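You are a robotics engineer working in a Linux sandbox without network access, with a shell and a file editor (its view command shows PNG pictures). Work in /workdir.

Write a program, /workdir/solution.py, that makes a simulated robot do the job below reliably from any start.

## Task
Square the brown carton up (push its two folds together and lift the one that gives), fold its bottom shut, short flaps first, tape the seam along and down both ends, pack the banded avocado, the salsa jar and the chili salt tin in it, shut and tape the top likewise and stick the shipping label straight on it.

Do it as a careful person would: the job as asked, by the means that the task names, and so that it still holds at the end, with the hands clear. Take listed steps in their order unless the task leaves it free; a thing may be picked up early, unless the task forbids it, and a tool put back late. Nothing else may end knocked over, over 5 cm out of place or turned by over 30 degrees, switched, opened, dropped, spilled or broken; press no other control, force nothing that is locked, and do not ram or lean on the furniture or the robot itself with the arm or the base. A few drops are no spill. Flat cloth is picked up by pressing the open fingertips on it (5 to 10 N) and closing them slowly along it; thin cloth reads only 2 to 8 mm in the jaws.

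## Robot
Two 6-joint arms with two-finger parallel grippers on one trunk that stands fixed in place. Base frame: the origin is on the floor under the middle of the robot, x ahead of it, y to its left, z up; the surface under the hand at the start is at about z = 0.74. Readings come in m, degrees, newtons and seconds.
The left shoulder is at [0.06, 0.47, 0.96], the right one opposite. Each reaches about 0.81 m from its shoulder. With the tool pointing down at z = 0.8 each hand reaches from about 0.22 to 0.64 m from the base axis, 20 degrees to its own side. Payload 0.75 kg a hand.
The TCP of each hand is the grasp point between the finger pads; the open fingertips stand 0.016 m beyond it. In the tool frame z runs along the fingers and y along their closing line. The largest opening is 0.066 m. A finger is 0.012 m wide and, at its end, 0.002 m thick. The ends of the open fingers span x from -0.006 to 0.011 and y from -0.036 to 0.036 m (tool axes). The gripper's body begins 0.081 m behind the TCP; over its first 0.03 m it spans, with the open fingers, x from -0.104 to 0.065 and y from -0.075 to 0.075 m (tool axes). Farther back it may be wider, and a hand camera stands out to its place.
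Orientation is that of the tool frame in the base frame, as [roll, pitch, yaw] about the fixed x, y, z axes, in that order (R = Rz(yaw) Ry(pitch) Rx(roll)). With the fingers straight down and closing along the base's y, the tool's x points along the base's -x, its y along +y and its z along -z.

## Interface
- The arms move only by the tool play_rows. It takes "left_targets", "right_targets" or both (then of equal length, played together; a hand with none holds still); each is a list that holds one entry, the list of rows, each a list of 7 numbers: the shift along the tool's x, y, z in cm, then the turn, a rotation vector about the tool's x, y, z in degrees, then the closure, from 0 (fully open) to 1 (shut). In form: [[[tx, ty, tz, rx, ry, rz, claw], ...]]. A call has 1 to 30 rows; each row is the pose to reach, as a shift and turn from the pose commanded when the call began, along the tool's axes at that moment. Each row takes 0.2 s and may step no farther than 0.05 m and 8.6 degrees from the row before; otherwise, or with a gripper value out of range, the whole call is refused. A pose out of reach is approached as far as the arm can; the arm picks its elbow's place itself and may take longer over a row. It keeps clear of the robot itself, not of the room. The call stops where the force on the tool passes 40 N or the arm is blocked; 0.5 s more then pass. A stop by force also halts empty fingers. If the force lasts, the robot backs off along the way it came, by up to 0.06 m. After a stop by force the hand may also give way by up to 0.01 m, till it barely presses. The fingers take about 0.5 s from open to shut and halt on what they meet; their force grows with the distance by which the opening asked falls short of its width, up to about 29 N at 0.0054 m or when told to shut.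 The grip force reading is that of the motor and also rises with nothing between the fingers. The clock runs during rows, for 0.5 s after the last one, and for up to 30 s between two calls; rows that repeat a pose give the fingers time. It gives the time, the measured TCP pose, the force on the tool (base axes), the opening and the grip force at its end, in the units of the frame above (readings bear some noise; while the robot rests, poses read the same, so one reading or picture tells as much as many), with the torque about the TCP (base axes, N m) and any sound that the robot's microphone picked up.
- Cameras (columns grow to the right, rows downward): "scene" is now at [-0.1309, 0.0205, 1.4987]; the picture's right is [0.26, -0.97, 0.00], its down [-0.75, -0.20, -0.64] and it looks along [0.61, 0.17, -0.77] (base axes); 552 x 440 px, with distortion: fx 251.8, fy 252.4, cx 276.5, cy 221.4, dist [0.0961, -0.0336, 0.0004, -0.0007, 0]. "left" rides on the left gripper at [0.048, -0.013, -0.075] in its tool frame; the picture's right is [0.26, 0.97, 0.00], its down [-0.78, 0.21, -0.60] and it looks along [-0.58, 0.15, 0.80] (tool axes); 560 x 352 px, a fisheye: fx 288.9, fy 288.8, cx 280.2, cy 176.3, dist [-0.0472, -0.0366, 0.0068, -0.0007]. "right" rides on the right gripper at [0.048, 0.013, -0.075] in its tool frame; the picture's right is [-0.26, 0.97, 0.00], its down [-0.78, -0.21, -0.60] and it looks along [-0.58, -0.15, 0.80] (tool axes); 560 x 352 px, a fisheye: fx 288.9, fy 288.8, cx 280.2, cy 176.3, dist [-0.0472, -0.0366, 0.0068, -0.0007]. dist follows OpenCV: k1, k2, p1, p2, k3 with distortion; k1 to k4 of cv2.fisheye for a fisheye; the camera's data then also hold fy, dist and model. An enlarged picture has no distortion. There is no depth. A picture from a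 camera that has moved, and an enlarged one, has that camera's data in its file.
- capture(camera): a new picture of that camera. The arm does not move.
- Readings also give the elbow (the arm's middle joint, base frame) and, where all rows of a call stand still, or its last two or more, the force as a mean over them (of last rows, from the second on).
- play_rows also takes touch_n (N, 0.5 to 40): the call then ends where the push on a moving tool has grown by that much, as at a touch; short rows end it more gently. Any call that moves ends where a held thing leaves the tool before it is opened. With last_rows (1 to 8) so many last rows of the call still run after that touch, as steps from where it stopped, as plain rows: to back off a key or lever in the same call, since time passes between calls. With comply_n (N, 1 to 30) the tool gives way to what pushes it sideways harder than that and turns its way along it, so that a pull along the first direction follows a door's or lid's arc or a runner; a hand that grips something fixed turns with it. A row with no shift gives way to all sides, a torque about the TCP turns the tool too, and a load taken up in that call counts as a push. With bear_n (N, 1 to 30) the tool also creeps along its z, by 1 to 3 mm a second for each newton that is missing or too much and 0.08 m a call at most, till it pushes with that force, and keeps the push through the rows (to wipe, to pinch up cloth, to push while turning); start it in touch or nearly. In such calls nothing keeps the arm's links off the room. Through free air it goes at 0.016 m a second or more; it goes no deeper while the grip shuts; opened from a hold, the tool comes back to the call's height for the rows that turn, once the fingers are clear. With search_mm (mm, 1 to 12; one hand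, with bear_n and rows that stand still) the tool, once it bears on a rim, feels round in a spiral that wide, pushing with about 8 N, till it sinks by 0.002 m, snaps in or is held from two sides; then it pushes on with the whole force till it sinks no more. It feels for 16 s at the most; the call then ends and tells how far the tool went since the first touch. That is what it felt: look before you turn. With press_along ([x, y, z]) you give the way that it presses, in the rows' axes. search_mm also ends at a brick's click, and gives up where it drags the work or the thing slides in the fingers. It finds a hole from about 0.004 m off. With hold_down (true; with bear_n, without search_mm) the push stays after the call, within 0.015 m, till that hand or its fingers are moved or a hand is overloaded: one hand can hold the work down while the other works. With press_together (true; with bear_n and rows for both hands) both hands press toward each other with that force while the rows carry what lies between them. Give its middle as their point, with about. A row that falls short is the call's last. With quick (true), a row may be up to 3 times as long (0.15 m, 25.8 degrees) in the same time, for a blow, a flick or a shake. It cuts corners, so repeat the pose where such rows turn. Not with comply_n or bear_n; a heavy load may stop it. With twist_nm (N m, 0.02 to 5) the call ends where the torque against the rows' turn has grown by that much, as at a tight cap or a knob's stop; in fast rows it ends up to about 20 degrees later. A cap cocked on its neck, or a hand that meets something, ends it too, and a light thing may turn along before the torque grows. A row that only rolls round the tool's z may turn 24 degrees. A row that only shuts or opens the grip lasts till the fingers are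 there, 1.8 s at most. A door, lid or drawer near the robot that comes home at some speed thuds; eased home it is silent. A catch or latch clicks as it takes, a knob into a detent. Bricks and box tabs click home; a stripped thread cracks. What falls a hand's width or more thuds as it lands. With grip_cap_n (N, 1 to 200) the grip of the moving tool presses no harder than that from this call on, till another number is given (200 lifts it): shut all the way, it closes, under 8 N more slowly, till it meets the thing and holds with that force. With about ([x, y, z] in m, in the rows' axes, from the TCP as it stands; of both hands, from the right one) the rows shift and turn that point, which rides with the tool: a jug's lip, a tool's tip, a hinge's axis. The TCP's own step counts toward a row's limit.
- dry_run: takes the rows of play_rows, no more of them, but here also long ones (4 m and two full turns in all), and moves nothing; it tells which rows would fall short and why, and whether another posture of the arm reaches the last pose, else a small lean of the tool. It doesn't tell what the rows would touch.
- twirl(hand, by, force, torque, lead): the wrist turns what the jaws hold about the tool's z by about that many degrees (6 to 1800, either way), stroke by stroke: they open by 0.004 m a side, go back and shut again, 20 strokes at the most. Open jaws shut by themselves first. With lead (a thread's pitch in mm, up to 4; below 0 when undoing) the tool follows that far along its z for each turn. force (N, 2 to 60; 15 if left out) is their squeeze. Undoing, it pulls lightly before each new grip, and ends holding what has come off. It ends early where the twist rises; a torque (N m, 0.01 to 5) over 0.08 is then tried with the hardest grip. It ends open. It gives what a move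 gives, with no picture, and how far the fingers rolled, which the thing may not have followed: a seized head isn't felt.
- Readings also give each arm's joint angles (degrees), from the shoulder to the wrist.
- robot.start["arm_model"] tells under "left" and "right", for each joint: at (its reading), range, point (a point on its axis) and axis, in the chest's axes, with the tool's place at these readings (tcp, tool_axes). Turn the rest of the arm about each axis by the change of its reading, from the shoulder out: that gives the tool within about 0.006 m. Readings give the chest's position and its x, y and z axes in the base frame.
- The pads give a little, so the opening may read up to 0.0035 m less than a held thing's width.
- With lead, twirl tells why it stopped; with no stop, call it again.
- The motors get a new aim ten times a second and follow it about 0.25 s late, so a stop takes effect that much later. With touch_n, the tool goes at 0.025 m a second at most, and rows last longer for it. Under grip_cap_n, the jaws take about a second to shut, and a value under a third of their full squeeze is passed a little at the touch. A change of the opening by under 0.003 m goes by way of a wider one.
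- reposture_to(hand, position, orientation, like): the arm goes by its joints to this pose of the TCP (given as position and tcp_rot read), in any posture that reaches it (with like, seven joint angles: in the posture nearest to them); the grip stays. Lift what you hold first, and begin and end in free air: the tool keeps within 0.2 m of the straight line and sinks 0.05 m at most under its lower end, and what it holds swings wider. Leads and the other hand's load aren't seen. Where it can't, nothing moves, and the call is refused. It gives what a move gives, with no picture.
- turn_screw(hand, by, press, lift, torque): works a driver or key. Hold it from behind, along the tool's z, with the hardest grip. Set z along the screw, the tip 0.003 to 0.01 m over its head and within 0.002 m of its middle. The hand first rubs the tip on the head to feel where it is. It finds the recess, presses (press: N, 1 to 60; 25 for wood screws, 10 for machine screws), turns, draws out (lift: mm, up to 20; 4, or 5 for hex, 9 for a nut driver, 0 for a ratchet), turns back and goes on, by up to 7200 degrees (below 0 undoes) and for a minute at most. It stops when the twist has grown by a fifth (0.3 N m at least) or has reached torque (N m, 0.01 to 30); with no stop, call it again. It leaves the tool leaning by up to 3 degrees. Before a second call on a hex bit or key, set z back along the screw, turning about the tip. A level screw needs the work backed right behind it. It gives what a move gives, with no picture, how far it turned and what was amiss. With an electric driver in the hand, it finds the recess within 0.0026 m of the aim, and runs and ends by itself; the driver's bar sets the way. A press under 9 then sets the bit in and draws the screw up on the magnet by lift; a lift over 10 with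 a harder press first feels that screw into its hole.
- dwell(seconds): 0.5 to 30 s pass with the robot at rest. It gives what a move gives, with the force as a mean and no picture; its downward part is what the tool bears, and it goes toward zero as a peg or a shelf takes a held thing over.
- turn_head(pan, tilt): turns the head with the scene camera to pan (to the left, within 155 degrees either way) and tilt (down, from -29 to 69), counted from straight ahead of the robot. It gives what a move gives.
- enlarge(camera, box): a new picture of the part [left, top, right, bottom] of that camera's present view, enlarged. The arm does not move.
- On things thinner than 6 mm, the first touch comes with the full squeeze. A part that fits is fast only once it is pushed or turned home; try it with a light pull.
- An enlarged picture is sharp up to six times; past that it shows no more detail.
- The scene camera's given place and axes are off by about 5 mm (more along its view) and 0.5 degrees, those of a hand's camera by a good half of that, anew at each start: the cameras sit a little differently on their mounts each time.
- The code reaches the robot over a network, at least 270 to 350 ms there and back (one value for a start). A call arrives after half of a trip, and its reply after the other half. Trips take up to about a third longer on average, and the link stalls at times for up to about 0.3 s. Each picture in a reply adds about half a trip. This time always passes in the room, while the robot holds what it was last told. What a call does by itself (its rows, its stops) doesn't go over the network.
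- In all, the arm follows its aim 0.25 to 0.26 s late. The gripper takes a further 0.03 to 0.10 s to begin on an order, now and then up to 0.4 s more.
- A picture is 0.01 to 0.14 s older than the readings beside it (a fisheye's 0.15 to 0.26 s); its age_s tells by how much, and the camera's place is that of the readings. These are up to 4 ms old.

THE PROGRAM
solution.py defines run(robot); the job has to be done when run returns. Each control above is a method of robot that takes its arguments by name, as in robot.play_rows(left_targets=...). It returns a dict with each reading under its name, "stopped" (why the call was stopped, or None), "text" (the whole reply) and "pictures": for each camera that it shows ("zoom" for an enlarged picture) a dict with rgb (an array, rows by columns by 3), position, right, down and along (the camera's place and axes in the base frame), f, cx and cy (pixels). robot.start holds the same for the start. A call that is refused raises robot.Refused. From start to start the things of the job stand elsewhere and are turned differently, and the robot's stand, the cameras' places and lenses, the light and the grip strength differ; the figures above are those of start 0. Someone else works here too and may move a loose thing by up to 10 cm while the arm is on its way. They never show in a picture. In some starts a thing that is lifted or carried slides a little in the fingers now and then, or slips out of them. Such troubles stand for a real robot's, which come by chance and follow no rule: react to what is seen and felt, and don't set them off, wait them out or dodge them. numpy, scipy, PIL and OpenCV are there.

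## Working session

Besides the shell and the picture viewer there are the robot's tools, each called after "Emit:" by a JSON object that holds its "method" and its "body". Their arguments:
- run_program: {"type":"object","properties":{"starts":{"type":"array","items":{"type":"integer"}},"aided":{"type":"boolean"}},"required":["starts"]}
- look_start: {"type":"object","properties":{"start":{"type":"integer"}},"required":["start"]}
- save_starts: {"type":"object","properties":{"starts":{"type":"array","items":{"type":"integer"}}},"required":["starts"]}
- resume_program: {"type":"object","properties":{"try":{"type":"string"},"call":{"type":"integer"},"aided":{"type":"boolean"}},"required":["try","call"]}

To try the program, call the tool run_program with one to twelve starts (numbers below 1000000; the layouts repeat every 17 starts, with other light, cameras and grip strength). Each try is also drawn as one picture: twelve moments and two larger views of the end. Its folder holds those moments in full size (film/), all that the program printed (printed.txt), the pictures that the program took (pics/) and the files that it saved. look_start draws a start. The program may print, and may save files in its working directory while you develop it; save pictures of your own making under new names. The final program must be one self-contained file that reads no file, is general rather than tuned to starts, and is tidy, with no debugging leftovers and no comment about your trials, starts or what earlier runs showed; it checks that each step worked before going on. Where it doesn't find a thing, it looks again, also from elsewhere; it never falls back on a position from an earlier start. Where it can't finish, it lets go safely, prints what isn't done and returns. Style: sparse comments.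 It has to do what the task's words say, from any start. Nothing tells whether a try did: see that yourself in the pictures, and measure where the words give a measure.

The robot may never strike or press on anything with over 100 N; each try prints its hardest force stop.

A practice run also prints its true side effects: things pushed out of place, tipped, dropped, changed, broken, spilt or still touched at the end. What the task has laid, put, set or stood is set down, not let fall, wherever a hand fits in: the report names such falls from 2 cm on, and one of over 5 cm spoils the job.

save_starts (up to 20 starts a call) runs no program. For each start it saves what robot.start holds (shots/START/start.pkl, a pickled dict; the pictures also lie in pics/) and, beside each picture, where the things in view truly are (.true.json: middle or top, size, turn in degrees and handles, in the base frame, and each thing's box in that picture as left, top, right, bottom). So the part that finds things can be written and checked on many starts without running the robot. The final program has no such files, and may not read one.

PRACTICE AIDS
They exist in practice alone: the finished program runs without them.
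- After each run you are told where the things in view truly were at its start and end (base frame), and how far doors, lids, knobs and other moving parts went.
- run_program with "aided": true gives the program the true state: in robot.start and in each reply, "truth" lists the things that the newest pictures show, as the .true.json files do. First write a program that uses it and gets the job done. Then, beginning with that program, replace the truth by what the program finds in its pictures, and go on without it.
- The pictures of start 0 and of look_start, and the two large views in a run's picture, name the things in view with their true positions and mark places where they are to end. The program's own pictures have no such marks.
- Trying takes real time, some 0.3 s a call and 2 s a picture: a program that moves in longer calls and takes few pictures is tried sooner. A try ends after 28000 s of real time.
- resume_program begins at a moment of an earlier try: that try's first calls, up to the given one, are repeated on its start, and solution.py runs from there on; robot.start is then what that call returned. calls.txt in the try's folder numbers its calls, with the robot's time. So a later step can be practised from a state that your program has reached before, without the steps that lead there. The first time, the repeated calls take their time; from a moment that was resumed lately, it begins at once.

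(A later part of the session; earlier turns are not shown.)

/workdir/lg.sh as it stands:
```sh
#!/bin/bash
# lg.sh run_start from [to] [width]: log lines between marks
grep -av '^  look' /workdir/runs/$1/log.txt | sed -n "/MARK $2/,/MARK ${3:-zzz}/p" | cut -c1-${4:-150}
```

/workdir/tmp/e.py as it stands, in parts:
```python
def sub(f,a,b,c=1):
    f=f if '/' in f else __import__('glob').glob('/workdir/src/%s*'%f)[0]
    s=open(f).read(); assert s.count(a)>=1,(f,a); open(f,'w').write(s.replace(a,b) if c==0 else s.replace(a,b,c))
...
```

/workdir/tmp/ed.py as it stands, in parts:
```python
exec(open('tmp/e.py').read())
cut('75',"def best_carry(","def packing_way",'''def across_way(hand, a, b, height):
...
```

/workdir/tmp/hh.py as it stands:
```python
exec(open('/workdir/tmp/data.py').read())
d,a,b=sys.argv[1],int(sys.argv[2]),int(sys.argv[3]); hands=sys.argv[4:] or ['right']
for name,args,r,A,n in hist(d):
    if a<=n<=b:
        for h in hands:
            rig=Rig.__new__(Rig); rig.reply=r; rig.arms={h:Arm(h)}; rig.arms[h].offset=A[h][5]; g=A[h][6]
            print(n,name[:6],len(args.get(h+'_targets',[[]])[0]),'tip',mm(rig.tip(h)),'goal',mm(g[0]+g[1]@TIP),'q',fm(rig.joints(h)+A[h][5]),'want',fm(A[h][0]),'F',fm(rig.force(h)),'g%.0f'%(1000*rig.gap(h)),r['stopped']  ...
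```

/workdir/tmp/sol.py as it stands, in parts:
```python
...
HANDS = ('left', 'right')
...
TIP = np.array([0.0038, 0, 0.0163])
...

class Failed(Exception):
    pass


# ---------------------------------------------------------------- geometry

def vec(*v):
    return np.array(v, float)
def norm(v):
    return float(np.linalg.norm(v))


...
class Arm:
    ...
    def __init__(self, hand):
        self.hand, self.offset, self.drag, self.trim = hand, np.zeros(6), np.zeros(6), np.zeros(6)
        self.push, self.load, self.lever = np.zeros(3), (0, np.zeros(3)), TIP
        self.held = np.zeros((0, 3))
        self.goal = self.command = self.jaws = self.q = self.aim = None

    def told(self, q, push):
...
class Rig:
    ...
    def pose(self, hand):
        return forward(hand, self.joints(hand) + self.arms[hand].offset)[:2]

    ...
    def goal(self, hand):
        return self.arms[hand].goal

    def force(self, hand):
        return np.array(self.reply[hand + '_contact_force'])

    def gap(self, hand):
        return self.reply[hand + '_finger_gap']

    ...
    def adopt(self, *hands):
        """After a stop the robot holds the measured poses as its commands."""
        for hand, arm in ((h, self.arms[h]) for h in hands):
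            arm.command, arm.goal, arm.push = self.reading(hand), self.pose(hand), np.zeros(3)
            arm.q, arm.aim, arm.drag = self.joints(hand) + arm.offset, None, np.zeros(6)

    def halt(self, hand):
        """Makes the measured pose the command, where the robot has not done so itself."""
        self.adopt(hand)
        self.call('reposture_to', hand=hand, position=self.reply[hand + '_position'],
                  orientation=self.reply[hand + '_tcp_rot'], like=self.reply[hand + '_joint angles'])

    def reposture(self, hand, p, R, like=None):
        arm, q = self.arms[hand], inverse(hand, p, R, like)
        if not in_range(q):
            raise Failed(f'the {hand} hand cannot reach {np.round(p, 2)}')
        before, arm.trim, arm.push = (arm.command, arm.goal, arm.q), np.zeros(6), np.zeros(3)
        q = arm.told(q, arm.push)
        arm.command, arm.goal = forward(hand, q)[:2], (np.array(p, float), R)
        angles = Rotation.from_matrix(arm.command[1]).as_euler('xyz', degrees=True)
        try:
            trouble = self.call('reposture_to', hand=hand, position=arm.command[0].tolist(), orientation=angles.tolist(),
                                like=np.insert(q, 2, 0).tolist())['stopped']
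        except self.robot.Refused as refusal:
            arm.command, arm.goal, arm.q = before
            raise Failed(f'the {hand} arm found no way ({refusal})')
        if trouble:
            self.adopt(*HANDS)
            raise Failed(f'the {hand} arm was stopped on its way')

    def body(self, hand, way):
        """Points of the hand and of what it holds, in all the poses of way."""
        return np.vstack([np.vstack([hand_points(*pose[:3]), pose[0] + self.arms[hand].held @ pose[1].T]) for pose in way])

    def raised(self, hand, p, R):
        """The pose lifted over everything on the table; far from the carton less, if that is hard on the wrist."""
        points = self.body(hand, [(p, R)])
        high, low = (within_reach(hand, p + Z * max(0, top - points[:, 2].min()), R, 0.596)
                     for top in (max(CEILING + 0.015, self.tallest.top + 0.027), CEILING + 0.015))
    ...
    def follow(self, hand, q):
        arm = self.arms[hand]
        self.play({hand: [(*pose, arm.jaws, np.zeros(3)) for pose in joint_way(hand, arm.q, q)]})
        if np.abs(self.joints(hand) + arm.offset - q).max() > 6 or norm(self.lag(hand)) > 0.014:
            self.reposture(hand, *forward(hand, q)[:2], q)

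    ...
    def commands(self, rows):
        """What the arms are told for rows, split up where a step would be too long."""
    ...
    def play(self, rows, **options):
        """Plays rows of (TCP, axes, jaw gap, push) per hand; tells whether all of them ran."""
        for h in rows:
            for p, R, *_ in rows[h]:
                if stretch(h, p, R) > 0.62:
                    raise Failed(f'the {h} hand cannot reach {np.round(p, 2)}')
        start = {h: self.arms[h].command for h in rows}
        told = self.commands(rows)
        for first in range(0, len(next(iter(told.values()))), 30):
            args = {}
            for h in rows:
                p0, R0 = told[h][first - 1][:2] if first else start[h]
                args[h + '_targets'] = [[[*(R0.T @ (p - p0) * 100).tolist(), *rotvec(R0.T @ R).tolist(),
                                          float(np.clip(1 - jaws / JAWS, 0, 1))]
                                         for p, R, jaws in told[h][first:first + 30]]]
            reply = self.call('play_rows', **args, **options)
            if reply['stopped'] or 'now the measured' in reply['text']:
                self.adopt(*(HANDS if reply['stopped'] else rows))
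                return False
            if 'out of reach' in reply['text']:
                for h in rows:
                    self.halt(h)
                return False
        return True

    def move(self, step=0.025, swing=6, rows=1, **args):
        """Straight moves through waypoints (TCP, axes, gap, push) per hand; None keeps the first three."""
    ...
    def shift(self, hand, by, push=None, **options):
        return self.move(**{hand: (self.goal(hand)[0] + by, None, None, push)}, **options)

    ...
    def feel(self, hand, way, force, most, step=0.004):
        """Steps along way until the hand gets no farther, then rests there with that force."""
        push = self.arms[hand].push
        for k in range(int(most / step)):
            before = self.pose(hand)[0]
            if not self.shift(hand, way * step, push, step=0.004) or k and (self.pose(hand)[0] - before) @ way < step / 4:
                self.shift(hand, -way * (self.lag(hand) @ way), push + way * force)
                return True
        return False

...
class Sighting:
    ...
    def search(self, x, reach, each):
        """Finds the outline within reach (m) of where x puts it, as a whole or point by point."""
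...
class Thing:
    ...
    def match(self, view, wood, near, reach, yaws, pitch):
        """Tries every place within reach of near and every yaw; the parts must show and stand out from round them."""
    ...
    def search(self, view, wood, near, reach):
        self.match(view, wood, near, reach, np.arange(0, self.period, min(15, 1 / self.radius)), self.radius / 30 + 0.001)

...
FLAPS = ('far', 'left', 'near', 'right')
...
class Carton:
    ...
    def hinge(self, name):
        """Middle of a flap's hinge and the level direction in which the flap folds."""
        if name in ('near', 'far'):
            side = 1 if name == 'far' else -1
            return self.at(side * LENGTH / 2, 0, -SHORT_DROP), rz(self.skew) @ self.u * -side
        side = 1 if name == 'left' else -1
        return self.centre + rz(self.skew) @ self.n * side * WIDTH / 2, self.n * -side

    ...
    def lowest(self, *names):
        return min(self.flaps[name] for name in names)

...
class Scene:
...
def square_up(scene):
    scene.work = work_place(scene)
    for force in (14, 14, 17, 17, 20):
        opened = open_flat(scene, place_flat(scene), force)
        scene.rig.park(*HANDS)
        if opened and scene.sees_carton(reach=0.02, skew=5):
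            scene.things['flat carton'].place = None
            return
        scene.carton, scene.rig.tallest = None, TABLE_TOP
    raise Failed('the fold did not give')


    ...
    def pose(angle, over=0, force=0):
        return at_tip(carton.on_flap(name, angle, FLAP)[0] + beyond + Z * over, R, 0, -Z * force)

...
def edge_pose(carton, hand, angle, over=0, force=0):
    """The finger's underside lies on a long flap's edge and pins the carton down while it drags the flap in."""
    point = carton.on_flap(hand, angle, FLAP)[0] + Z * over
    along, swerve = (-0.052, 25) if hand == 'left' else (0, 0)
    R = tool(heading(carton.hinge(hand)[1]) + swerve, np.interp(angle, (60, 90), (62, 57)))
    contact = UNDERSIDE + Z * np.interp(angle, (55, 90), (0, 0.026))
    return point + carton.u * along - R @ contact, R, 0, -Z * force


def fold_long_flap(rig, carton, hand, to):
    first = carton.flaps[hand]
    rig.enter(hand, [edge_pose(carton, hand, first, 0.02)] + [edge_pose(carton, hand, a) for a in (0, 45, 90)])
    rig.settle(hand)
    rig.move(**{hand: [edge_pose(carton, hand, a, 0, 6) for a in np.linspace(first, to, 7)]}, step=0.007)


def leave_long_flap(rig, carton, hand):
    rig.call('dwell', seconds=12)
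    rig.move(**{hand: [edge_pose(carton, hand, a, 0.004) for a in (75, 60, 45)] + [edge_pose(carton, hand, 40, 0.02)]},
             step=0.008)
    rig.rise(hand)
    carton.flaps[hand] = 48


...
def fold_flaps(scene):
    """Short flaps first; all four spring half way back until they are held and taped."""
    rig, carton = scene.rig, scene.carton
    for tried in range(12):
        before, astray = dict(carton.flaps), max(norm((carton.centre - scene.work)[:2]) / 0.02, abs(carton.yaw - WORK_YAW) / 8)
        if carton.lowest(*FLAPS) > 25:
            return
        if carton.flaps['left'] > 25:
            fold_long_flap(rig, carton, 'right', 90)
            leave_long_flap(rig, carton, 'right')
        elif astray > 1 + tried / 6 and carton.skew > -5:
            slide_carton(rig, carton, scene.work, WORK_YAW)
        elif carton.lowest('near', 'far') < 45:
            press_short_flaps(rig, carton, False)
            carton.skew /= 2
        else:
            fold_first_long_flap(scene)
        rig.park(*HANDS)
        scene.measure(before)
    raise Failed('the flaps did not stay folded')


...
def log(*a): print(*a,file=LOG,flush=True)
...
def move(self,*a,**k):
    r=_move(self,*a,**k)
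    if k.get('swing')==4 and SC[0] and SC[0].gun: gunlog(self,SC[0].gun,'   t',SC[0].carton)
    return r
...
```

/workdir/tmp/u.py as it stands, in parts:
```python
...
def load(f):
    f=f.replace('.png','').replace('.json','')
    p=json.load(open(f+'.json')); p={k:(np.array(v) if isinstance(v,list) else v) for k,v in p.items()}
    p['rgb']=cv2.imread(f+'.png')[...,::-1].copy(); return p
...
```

```bash
cd /workdir && cat > tmp/mv.py <<'E'
import re,sys,glob,numpy as np
for d in sorted(sum([glob.glob('runs/%s_start*'%r) for r in sys.argv[1:]],[])):
    last={}; prev=''
    for l in open(d+'/log.txt',errors='ignore'):
        m=re.match(r'  look (.*?) \((.*?)\) y(\S+)',l)
        if m:
            p=np.array([int(x) for x in m.group(2).split(',')]); n=m.group(1)
            if n in last and np.linalg.norm((p-last[n])[:2])>15: print(d[5:],n,last[n],p,'| after',prev[:40].strip())
            last[n]=p
        elif l.startswith(('  drag','  release','  open_flat','  in ','  pinch')): 
            for k in list(last):
                if (k=='flat carton' and ('drag' in l or 'open_flat' in l)) or (k!='flat carton' and 'release' in l and k==lastn): last.pop(k)
        if m: lastn=n
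        else: prev=l
E
python3 tmp/mv.py 078 079 080 081; cat runs/081_start49/printed.txt | tail -5; cat src/45_carton.py
```

```text
078_start3 flat carton [430 -77 750] [389 -60 750] | after stroke l(244,451,1023)e(-2,1,-0)F(0,-0
078_start4 flat carton [ 448 -267  750] [ 411 -241  750] | after stroke l(245,452,1023)e(-2,1,-0)F(1,-1
079_start4 flat carton [ 447 -268  750] [ 410 -242  750] | after stroke l(245,451,1024)e(-2,1,-0)F(1,-1
079_start7 flat carton [ 490 -245  750] [ 380 -275  750] | after stroke l(244,452,1023)e(-2,2,-0)F(1,1,
079_start8 flat carton [ 444 -215  750] [ 389 -262  750] | after stroke l(245,452,1024)e(-2,2,1)F(-1,-0
079_start8 flat carton [ 389 -262  750] [ 364 -262  750] | after stroke l(245,452,1024)e(-2,1,1)F(0,0,1
080_start34 flat carton [ 372 -136  750] [ 451 -110  750] | after stroke l(244,451,1024)e(-2,1,-0)F(0,-0
080_start37 flat carton [428 -77 750] [372 -71 750] | after stroke l(244,451,1024)e(-2,1,0)F(-1,0,
080_start39 flat carton [ 479 -274  750] [ 390 -253  750] | after stroke l(244,451,1024)e(-2,1,0)F(0,1,0
080_start39 flat carton [ 390 -253  750] [ 372 -242  750] | after stroke l(244,451,1024)e(-2,1,0)F(0,-0,


# ---------------------------------------------------------------- the opened carton

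LENGTH, WIDTH, WALL, FLAP, CARD = 0.2, 0.14, 0.102, 0.07, 0.0035
END, HALF_WIDTH, HALF_DEPTH, SHORT_DROP = LENGTH / 2 + CARD, WIDTH / 2 + CARD, WALL / 2, 0.004
FLAPS = ('far', 'left', 'near', 'right')


def anneal(score, start, spread, scales):
    """The parameters near start with the best score(candidates, scale), sought on ever finer scales."""
    random = np.random.default_rng(0)
    tried = start + spread * random.normal(size=(6000, len(start)))
    for scale in scales:
        value = score(tried, scale) - 0.002 * (((tried - start) / (spread + 1e-9)) ** 2).sum(1)
        best = tried[np.argsort(-value)[:60]]
        noise = np.minimum(spread, np.maximum(0.5 * best.std(0), spread * scale * 25))
        tried = np.repeat(best, 20, 0)
        tried += noise * random.normal(size=tried.shape) * (random.random(tried.shape) < 0.5)
        tried[::20] = best
    return best[:5].mean(0), score(best[:1], scales[-1])[0]


def hidden(origin, points, panels):
    """Which points lie behind one of the panels (corner and two sides each), seen from origin."""
    behind = np.zeros(len(points), bool)
    for corner, a, b in panels:
        s, t, out = (np.linalg.inv(np.c_[a, b, unit(np.cross(a, b))]) @ (np.vstack([origin, points]) - corner).T)
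        part = out[0] / (out[0] - out[1:])
        s, t = s[0] + part * (s[1:] - s[0]), t[0] + part * (t[1:] - t[0])
        behind |= (out[0] * out[1:] < 0) & (np.abs(out[1:]) > 0.003) & (np.abs(s - 0.5) < 0.49) & (np.abs(t - 0.5) < 0.49)
    return behind


class Carton:
    """Middle of the rim; u runs along the seam, n across it to the left; depth is from the rim to the other end."""

    def __init__(self, centre, yaw, depth, lying=False):
        self.centre, self.yaw, self.depth, self.lying = centre, yaw, depth, lying
        self.skew, self.flaps, self.score = 0, dict.fromkeys(FLAPS, 0), 0

    @property
    def u(self):
        return rz(self.yaw)[:, 0]

    @property
    def n(self):
        return rz(self.yaw)[:, 1]

    def at(self, along, across=0, up=0):
        return self.centre + self.u * along + self.n * across + Z * up

    def hinge(self, name):
        """Middle of a flap's hinge and the level direction in which the flap folds."""
        if name in ('near', 'far'):
            side = 1 if name == 'far' else -1
            return self.at(side * LENGTH / 2, 0, -SHORT_DROP), rz(self.skew) @ self.u * -side
        side = 1 if name == 'left' else -1
        return self.centre + rz(self.skew) @ self.n * side * WIDTH / 2, self.n * -side

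    def on_flap(self, name, angle, radius, off=0):
        """A point over the outer face of a flap that is folded in by angle, and that face's normal."""
        hinge, inward = self.hinge(name)
        normal = Z * sin(angle) - inward * cos(angle)
        return hinge + (inward * sin(angle) + Z * cos(angle)) * radius + normal * (CARD + off), normal

    def lowest(self, *names):
        return min(self.flaps[name] for name in names)

    def block(self):
        top = max(FLAP * cos(self.lowest(*FLAPS)), CARD)
        axes = rz(self.yaw) @ turn(X * 90 * self.lying)
        return Block(self.centre + axes[:, 2] * (top - self.depth) / 2, axes, (2 * END, 2 * HALF_WIDTH, top + self.depth))

    def edges(self, x):
        """End points of each side's six edges for rows x of (x, y, yaw, skew, four flap angles)."""
        zero = 0 * x[:, :1]
        u, n = X + zero, np.c_[-sin(x[:, 3]), cos(x[:, 3]), zero]
        square = np.cross(n, Z)
        sides = ((u * LENGTH, n * WIDTH, square), (n * WIDTH, u * LENGTH, Y + zero),
                 (-u * LENGTH, n * WIDTH, -square), (-n * WIDTH, u * LENGTH, -Y + zero))
        edges = []
        for k, (middle, side, out) in enumerate(sides):
            angle, short = x[:, 4 + k, None], k % 2 == 0
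            hinge, span = middle / 2 - Z * SHORT_DROP * short, side * (0.48 if short else 0.5)
            root = hinge + (out * cos(angle) + Z * sin(angle)) * CARD / 2
            free = root + (Z * cos(angle) - out * sin(angle)) * FLAP
            wall, foot = hinge + out * CARD, middle / 2 + out * CARD - Z * self.depth
            corner = side * (0.52 if k in (0, 3) else -0.52)
            edges += [(free - span, free + span), (root - span, free - span), (root + span, free + span),
                      (wall - span, wall + span), (foot - span, foot + span), (foot + corner, wall + corner)]
        local = np.moveaxis(np.array(edges), 2, 0) @ turn(X * 90 * self.lying).T
        c, s = cos(x[:, 2, None, None]), sin(x[:, 2, None, None])
        return np.stack([x[:, 0, None, None] + c * local[..., 0] - s * local[..., 1],
                         x[:, 1, None, None] + s * local[..., 0] + c * local[..., 1], self.centre[2] + local[..., 2]], -1)

    def fit(self, view, reach, skew):
        """Lays the carton's edges on those of the picture."""
        level, size = tones(view.rgb)[..., 0], view.metres_per_pixel(self.centre)
        along = (np.arange(9) + 0.5)[:, None] / 9
        x = vec(*self.centre[:2], self.yaw, self.skew, *self.flaps.values())
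        bent = np.where(x[4:] > 85, 0.0, np.where(x[4:] > 15, 8, 4))

        def score(tried, scale):
            ends = view.project(self.edges(tried)).astype(np.float32)
            run = ends[:, :, 1] - ends[:, :, 0]
            across = run[..., ::-1] * vec(1, -1) / (np.linalg.norm(run, axis=-1, keepdims=True) + 1e-6) * scale / size
            pixels = (ends[:, :, :1] + along * run[:, :, None]).reshape(len(tried), -1, 3, 2)[:, seen]
            across = np.repeat(across, 3, 1)[:, seen, None]
            image = cv2.GaussianBlur(level, (0, 0), 0.7 * scale / size)
            step = np.abs((sample(image, pixels + across) - sample(image, pixels - across)).mean(-1))
            return step / (step + 0.15) @ weight[seen] / weight[seen].sum()

        for spread, scales in ((vec(reach, reach, reach * 330, skew, *bent / 2), (0.005, 0.004, 0.003, 0.002, 0.002)),
                               (vec(0.003, 0.003, 1.5, min(skew, 2), *bent), (0.002, 0.0015, 0.001, 0.001, 0.001))):
            e = self.edges(x[None])[0]
            middles = (e[:, :1] + along[1::3] * (e[:, 1:] - e[:, :1])).reshape(-1, 3)
            panels = [(e[k + 1, 0], e[k + 2, 0] - e[k + 1, 0], e[k + 1, 1] - e[k + 1, 0]) for k in range(0, 24, 6)] \
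                + [(e[k + 4, 0], e[k + 4, 1] - e[k + 4, 0], e[k + 3, 0] - e[k + 4, 0]) for k in range(0, 24, 6)]
            kinds = [(2 * (angle < 89), 1, 1, min(1, abs(angle) / 40), 0.7, 1.5) for angle in x[4:]]
            weight = np.repeat(np.ravel(kinds) * np.linalg.norm(e[:, 1] - e[:, 0], axis=1) ** 0.5, 3)
            seen = ~hidden(view.origin, middles, panels)
            x, self.score = anneal(score, x, spread, scales)
        self.centre, self.yaw, self.skew = vec(*x[:2], self.centre[2]), x[2], x[3]
        self.flaps = dict(zip(FLAPS, x[4:]))
```

```bash
cd /workdir && ./lg.sh 081_start45 fold_bottom tape_bottom 122 | head -32; python3 tmp/hh.py 081_start50 643 647
```

```text
MARK fold_bottom call 195 t 425 19:13:27
  pinch 21.7 r(364,-436,754)e(2,1,-2)F(-2,-2,3) C(355,-212,861) y-31 t90 ft=2 w=89 fb=49 rb=87 lb=87
  gunfit 0.79 b43 (-49,-18,-5) goal (363,-355,900) est (362,-352,904) true (366,-350,905) dR (-0,-0,1) grip (-47,-15,0) F 
  sight_gun True
  hold_flaps_shut l(333,-126,920)e(-7,-4,1)F(1,-7,22) r(411,-372,1074)e(-2,1,2)F(1,0,-2) C(356,-211,861) y-31 t90 lb=90 w=
   t goal (140,-0,-50) est (139,1,-46) true (140,-1,-46) dR (-4,-2,1) grip (-48,-16,1) F (-11,-1,-6) g21.7 C(356,-211,861)
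   #218 heard: rip
   t goal (115,0,-36) est (94,5,-34) true (118,6,-44) dR (-2,-2,8) grip (-50,-16,2) F (18,-0,-4) g23.6 C(356,-211,861) y-3
   #219 heard: rip
   t goal (86,0,26) est (85,2,26) true (86,8,23) dR (2,-1,1) grip (-51,-16,2) F (15,2,-0) g21.7 C(356,-211,861) y-31 t90 l
   #220 heard: rip, rip, rip
   t goal (-10,0,12) est (-13,-2,13) true (-11,1,10) dR (-0,-1,1) grip (-52,-17,1) F (7,3,6) g21.7 C(356,-211,861) y-31 t9
   #222 heard: rip, rip, rip
   t goal (-74,-0,12) est (-75,-3,7) true (-65,2,9) dR (1,-1,2) grip (-52,-20,2) F (-0,-7,-2) g21.7 C(356,-211,861) y-31 t
   #224 heard: rip
   #225 heard: rip
   t goal (-118,0,-4) est (-121,-1,-7) true (-117,5,-4) dR (1,-1,0) grip (-51,-20,4) F (-0,1,-0) g21.7 C(354,-214,861) y-3
   #226 heard: rip, rip
   t goal (-115,-0,-58) est (-81,-0,-24) true (-65,-3,13) dR (-5,-3,11) grip (-52,-20,3) F (-0,2,8) g24.5 C(354,-214,861) 
   #227 heard: rip, rip
   t goal (-115,0,-62) est (-66,6,-25) true (-27,-9,12) dR (-11,-7,14) grip (-53,-21,2) F (-1,7,6) g26.4 C(354,-214,861) y
   #228 heard: rip, snap
   t goal (-150,-0,40) est (-154,-0,42) true (-156,-17,35) dR (-0,-6,-2) grip (-56,-21,-0) F (-0,2,-10) g22.3 C(354,-214,8
  run_tape True
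  release r(409,-638,757)e(4,0,4)F(-1,-0,-7) C(356,-211,861) y-31 t90
  carton (390,-151,912) y-31.5 s-5.0 (86,58,86,29) 0.43 err(-4,-1) y-0.1 |  fb=90 rb=90 w=90 lb=90 kb=90
  carton (391,-151,912) y-31.5 s-4.4 (90,90,90,90) 0.49 err(-3,-1) y-0.2 |  fb=90 rb=90 w=90 lb=90 kb=90
  tape_shows False
  pinch 21.7 r(416,-630,756)e(3,-0,0)F(-2,2,2) C(356,-211,861) y-31 t90
  gunfit 0.85 b55 (-49,-18,-3) goal (403,-340,897) est (403,-337,899) true (406,-337,899) dR (-2,-0,1) grip (-48,-15,2) F 
  sight_gun True
  hold_flaps_shut l(332,-121,919)e(-7,-1,0)F(-2,1,22) r(411,-370,1072)e(-2,1,-0)F(2,0,-3) C(352,-218,861) y-32 t90 lb=90 w
643 play_r 2 tip (404,-615,853) goal (404,-615,856) q (-45,8,140,88,39,46) want (-45,7,140,89,39,46) F (-0,-2,-0) g22 
644 play_r 9 tip (403,-617,769) goal (402,-616,768) q (-40,21,137,96,29,37) want (-40,21,137,96,29,37) F (-6,3,4) g22 
645 play_r 7 tip (407,-617,752) goal (402,-616,743) q (-40,26,136,104,30,28) want (-40,27,136,104,29,28) F (-10,5,24) g22 
646 play_r 4 tip (407,-617,749) goal (402,-616,743) q (-40,26,136,104,30,28) want (-40,27,136,104,29,28) F (-3,0,4) g34 stopped in row 2 (right hand): the force on the tool passed its limit at 40 N (the readings are from after the stop); the commanded pose is now the measured one
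647 play_r 5 tip (406,-614,861) goal (404,-615,856) q (-44,7,140,89,39,46) want (-45,7,140,89,39,46) F (6,-5,-5) g66 
```

```bash
cd /workdir && cat > tmp/tz.py <<'E'
import re,sys,glob
for d in sorted(sum([glob.glob('runs/%s_start*'%r) for r in sys.argv[1:]],[])):
    cur=[];snd='';step=''
    for l in open(d+'/log.txt',errors='ignore'):
        if 'gunfit' in l: cur=[];snd=''
        m=re.search(r'^   t goal.*est \((.*?)\) true \((.*?)\) dR \((.*?)\) grip \((.*?)\)',l)
        if 'heard' in l: snd+=''.join(w[0] for w in re.findall('rip|snap',l))
        if m:
            e,t,r,g=[[int(x) for x in s.split(',')] for s in m.groups()]; cur.append((e,t,snd)); snd=''
        if 'run_tape' in l and len(cur)==9: print(d[5:8],d[14:],*['s%d e(%d,%d) t(%d,%d) %-5s'%(k,cur[k][0][0],cur[k][0][2],cur[k][1][0],cur[k][1][2],cur[k][2]) for k in (2,5,6,7)],l.split()[1][0],end=' ')
        if 'run_tape' in l and 'False' in l: print()
        if 'tape_shows' in l: print(l.split()[1][0])
E
python3 tmp/tz.py 080 081
```

```text
080 34 s2 e(85,23) t(87,15) r     s5 e(-122,-10) t(-122,-11) r     s6 e(-113,-61) t(-122,-73) r     s7 e(-113,-59) t(-133,-71)       T T
080 34 s2 e(85,21) t(90,11) sr    s5 e(-123,-9) t(-122,-11) rr    s6 e(-113,-54) t(-122,-69) rsr   s7 e(-111,-51) t(-129,-64)       T T
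080 35 s2 e(87,21) t(84,20) rr    s5 e(-119,-8) t(-125,-11) rr    s6 e(-111,-60) t(-122,-70) r     s7 e(-109,-58) t(-127,-65)       T T
080 35 s2 e(85,22) t(87,18) rr    s5 e(-119,-9) t(-122,-8) rr    s6 e(-112,-53) t(-120,-61) rsr   s7 e(-106,-51) t(-126,-61) rs    T T
080 37 s2 e(85,23) t(91,23) r     s5 e(-121,-9) t(-123,-13) r     s6 e(-109,-60) t(-117,-71) r     s7 e(-107,-59) t(-124,-68)       T T
080 37 s2 e(85,23) t(89,23) r     s5 e(-120,-10) t(-122,-16) rr    s6 e(-110,-54) t(-117,-66) rsr   s7 e(-103,-51) t(-120,-62) r     T T
081 43 s2 e(84,22) t(89,19) rr    s5 e(-119,-8) t(-121,-9) rr    s6 e(-109,-60) t(-116,-67) rr    s7 e(-108,-60) t(-120,-64)       T T
081 43 s2 e(85,22) t(88,20) r     s5 e(-119,-11) t(-120,-11) rr    s6 e(-109,-54) t(-114,-60) rsr   s7 e(-106,-54) t(-119,-60) rrs   T T
081 45 s2 e(85,26) t(86,23) r     s5 e(-121,-7) t(-117,-4) rr    s6 e(-81,-24) t(-65,13) rr    s7 e(-66,-25) t(-27,12) rr    T F
081 45 s2 e(85,25) t(89,21) r     s5 e(-120,-7) t(-116,-5)       s6 e(-109,-56) t(-112,-64) rr    s7 e(-107,-56) t(-120,-64)       T T
081 45 s2 e(85,21) t(91,17) r     s5 e(-118,-9) t(-114,-6) r     s6 e(-110,-52) t(-113,-59) rsr   s7 e(-106,-53) t(-117,-60) rs    T T
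081 46 s2 e(85,21) t(86,20) rr    s5 e(-119,-10) t(-124,-13) r     s6 e(-111,-60) t(-118,-71) r     s7 e(-107,-59) t(-125,-68)       T T
081 46 s2 e(85,22) t(87,21) r     s5 e(-119,-7) t(-121,-9) r     s6 e(-109,-52) t(-119,-66) rsr   s7 e(-103,-51) t(-122,-62) r     T T
081 47 s2 e(86,21) t(90,20) r     s5 e(-118,-9) t(-116,-9) r     s6 e(-105,-59) t(-113,-73) r     s7 e(-107,-58) t(-121,-66)       T T
081 47 s2 e(85,21) t(90,19) rr    s5 e(-117,-9) t(-116,-8) r     s6 e(-105,-53) t(-113,-67) rsr   s7 e(-104,-52) t(-117,-60) s     T T
081 48 s2 e(85,20) t(82,19) r     s5 e(-120,-9) t(-125,-14) rr    s6 e(-107,-60) t(-120,-76) r     s7 e(-108,-59) t(-131,-72)       T T
081 48 s2 e(84,22) t(84,18)       s5 e(-119,-9) t(-123,-13)       s6 e(-107,-52) t(-119,-68) r     s7 e(-103,-52) t(-126,-66)       F 
081 48 s2 e(84,21) t(84,18)       s5 e(-119,-8) t(-124,-12)       s6 e(-107,-52) t(-119,-68) r     s7 e(-103,-51) t(-125,-63)       F 
081 48 s2 e(84,21) t(83,20)       s5 e(-119,-9) t(-125,-14)       s6 e(-105,-53) t(-120,-70) r     s7 e(-101,-50) t(-124,-62)       F 
081 49 s2 e(88,19) t(89,13) rr    s5 e(-118,-13) t(-115,-18) r     s6 e(-107,-64) t(-116,-84) r     s7 e(-112,-61) t(-130,-75)       T T
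081 49 s2 e(85,22) t(83,23) r     s5 e(-119,-8) t(-123,-12) r     s6 e(-105,-52) t(-115,-66) rsr   s7 e(-102,-53) t(-122,-64) r     T T
081 50 s2 e(86,21) t(87,14) r     s5 e(-118,-11) t(-120,-15) rr    s6 e(-106,-61) t(-116,-81) r     s7 e(-110,-59) t(-129,-73)       T T
081 50 s2 e(84,23) t(90,12) sr    s5 e(-118,-9) t(-142,-4)       s6 e(-88,-48) t(-123,-38)       s7 e(-95,-55) t(-128,-35)       F 
081 50 s2 e(92,27) t(95,11) srr   s5 e(-123,-7) t(-117,-14) r     s6 e(-106,-53) t(-120,-87) srsr  s7 e(-111,-50) t(-136,-74) r     T F
081 50 s2 e(84,22) t(89,13) srr   s5 e(-119,-10) t(-124,-18)       s6 e(-99,-51) t(-118,-71) s     s7 e(-102,-54) t(-130,-64)       F 
081 56 s2 e(89,26) t(95,19) r     s5 e(-119,-5) t(-116,-3) rr    s6 e(-112,-59) t(-116,-67) rr    s7 e(-110,-57) t(-123,-64)       T T
081 56 s2 e(85,22) t(87,16) r     s5 e(-122,-8) t(-118,-7) rr    s6 e(-116,-55) t(-118,-63) rsr   s7 e(-111,-51) t(-124,-62) r     T T
```

```bash
cd /workdir && cat tmp/e.py && python3 - <<'E'
exec(open('tmp/e.py').read())
sub('10','''class Failed(Exception):
    pass
''','''class Failed(Exception):
    pass


class Slipped(Failed):
    pass
''')
sub('10','''        if trouble:
            self.adopt(*HANDS)
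            raise Failed(f'the {hand} arm was stopped on its way')
''','''        if trouble:
            self.adopt(*HANDS)
        self.check_loads()
        if trouble:
            raise Failed(f'the {hand} arm was stopped on its way')

    def check_loads(self):
        for hand, arm in self.arms.items():
            if arm.load[0] and (self.gap(hand) < 0.01 or 'left the tool' in (self.reply['stopped'] or '')):
                arm.unload()
                raise Slipped(f'what the {hand} hand carried slipped out')
''')
sub('10','''        self.push, self.load, self.lever = np.zeros(3), (0, np.zeros(3)), TIP
        self.held = np.zeros((0, 3))
        self.goal = self.command = self.jaws = self.q = self.aim = None
''','''        self.push, self.goal, self.command, self.jaws, self.q, self.aim = np.zeros(3), None, None, None, None, None
        self.unload()

    def unload(self):
        self.load, self.lever, self.held = (0, np.zeros(3)), TIP, np.zeros((0, 3))
''')
sub('10','''        arm = self.arms[hand]
        arm.load, arm.lever, arm.held = (0, np.zeros(3)), TIP, np.zeros((0, 3))
        self.move(**{hand: (None, None, gap)}, rows=4)''','''        self.arms[hand].unload()
        self.move(**{hand: (None, None, gap)}, rows=4)''')
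sub('10','''        start = {h: self.arms[h].command for h in rows}
        told = self.commands(rows)
        for first in range(0, len(next(iter(told.values()))), 30):
            args = {}
            for h in rows:
''','''        start = {h: self.arms[h].command for h in rows}
        ran = self.send(start, self.commands(rows), options)
        self.check_loads()
        return ran

    def send(self, start, told, options):
        for first in range(0, len(next(iter(told.values()))), 30):
            args = {}
            for h in told:
''')
sub('10',"self.adopt(*(HANDS if reply['stopped'] else rows))","self.adopt(*(HANDS if reply['stopped'] else told))")
sub('10','''                for h in rows:
                    self.halt(h)''','''                for h in told:
                    self.halt(h)''')
sub('10','''        push = self.arms[hand].push
        for k in range(int(most / step)):
            before = self.pose(hand)[0]
            if not self.shift(hand, way * step, push, step=0.004) or k and (self.pose(hand)[0] - before) @ way < step / 4:
''','''        push, forces = self.arms[hand].push, []
        for k in range(int(most / step)):
            before = self.pose(hand)[0]
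            free = self.shift(hand, way * step, push, step=0.004)
            forces.append(-self.force(hand) @ way)
            if not free or k and ((self.pose(hand)[0] - before) @ way < step / 4 or forces[-1] > max(forces[0], 4) + 13):
''')
sub('55','for force in (14, 14, 17, 17, 20):','for force in (16, 18, 16, 20, 14):')
sub('60','np.interp(angle, (55, 90), (0, 0.026))','np.interp(angle, (44, 90), (0, 0.026))')
sub('60','''        if carton.lowest(*FLAPS) > 25:
            return
        if carton.flaps['left'] > 25:
            fold_long_flap(rig, carton, 'right', 90)
            leave_long_flap(rig, carton, 'right')
''','''        if carton.lowest(*FLAPS) > 38:
            return
        if carton.flaps['left'] > 25:
            hand = 'right' if carton.flaps['left'] > 38 else 'left'
            fold_long_flap(rig, carton, hand, 90, 0.003 * (tried % 3) * (carton.flaps[hand] > 15))
            leave_long_flap(rig, carton, hand)
''')
sub('60','''def fold_long_flap(rig, carton, hand, to):
    first = carton.flaps[hand]
''','''def fold_long_flap(rig, carton, hand, to, back=0):
    """back keeps the fingertips farther from the other flap's edge, on which they can wedge."""
    carton, first = copy.copy(carton), carton.flaps[hand]
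    carton.centre = carton.centre - carton.hinge(hand)[1] * back
''')
E
grep -n "load" src/*.py | grep -v "^src/10"
```

```text
def sub(f,a,b,c=1):
    f=f if '/' in f else __import__('glob').glob('/workdir/src/%s*'%f)[0]
    s=open(f).read(); assert s.count(a)>=1,(f,a); open(f,'w').write(s.replace(a,b) if c==0 else s.replace(a,b,c))
def cut(f,a,b,new):
    f=f if '/' in f else __import__('glob').glob('/workdir/src/%s*'%f)[0]
    s=open(f).read(); i=s.index(a); j=s.index(b,i) if b else len(s); open(f,'w').write(s[:i]+new+s[j:])
src/50_scene.py:37:            self.rig.park(*(h for h in HANDS if not self.rig.arms[h].load[0]))
src/65_tape.py:24:        arm.load, arm.lever = (0.3, self.origin + self.axes @ X * 0.02), self.roller
src/65_tape.py:90:    rig.arms['right'].load = (0, np.zeros(3))
src/75_goods.py:94:    rig.arms[hand].load = (grasp.mass, TIP)
src/dev.py:28:    st,corr,whole,more,n,T=pickle.load(open('/workdir/runs/%s/mark_%s.pkl'%(run,name),'rb'))
src/dev.py:35:    sc.wood,T,C,extra=pickle.load(open(f,'rb')); MEM.update(extra); sc.work,sc.gun_home,sc.gun=extra.get('work'),extra.get('gun_home'),None
```

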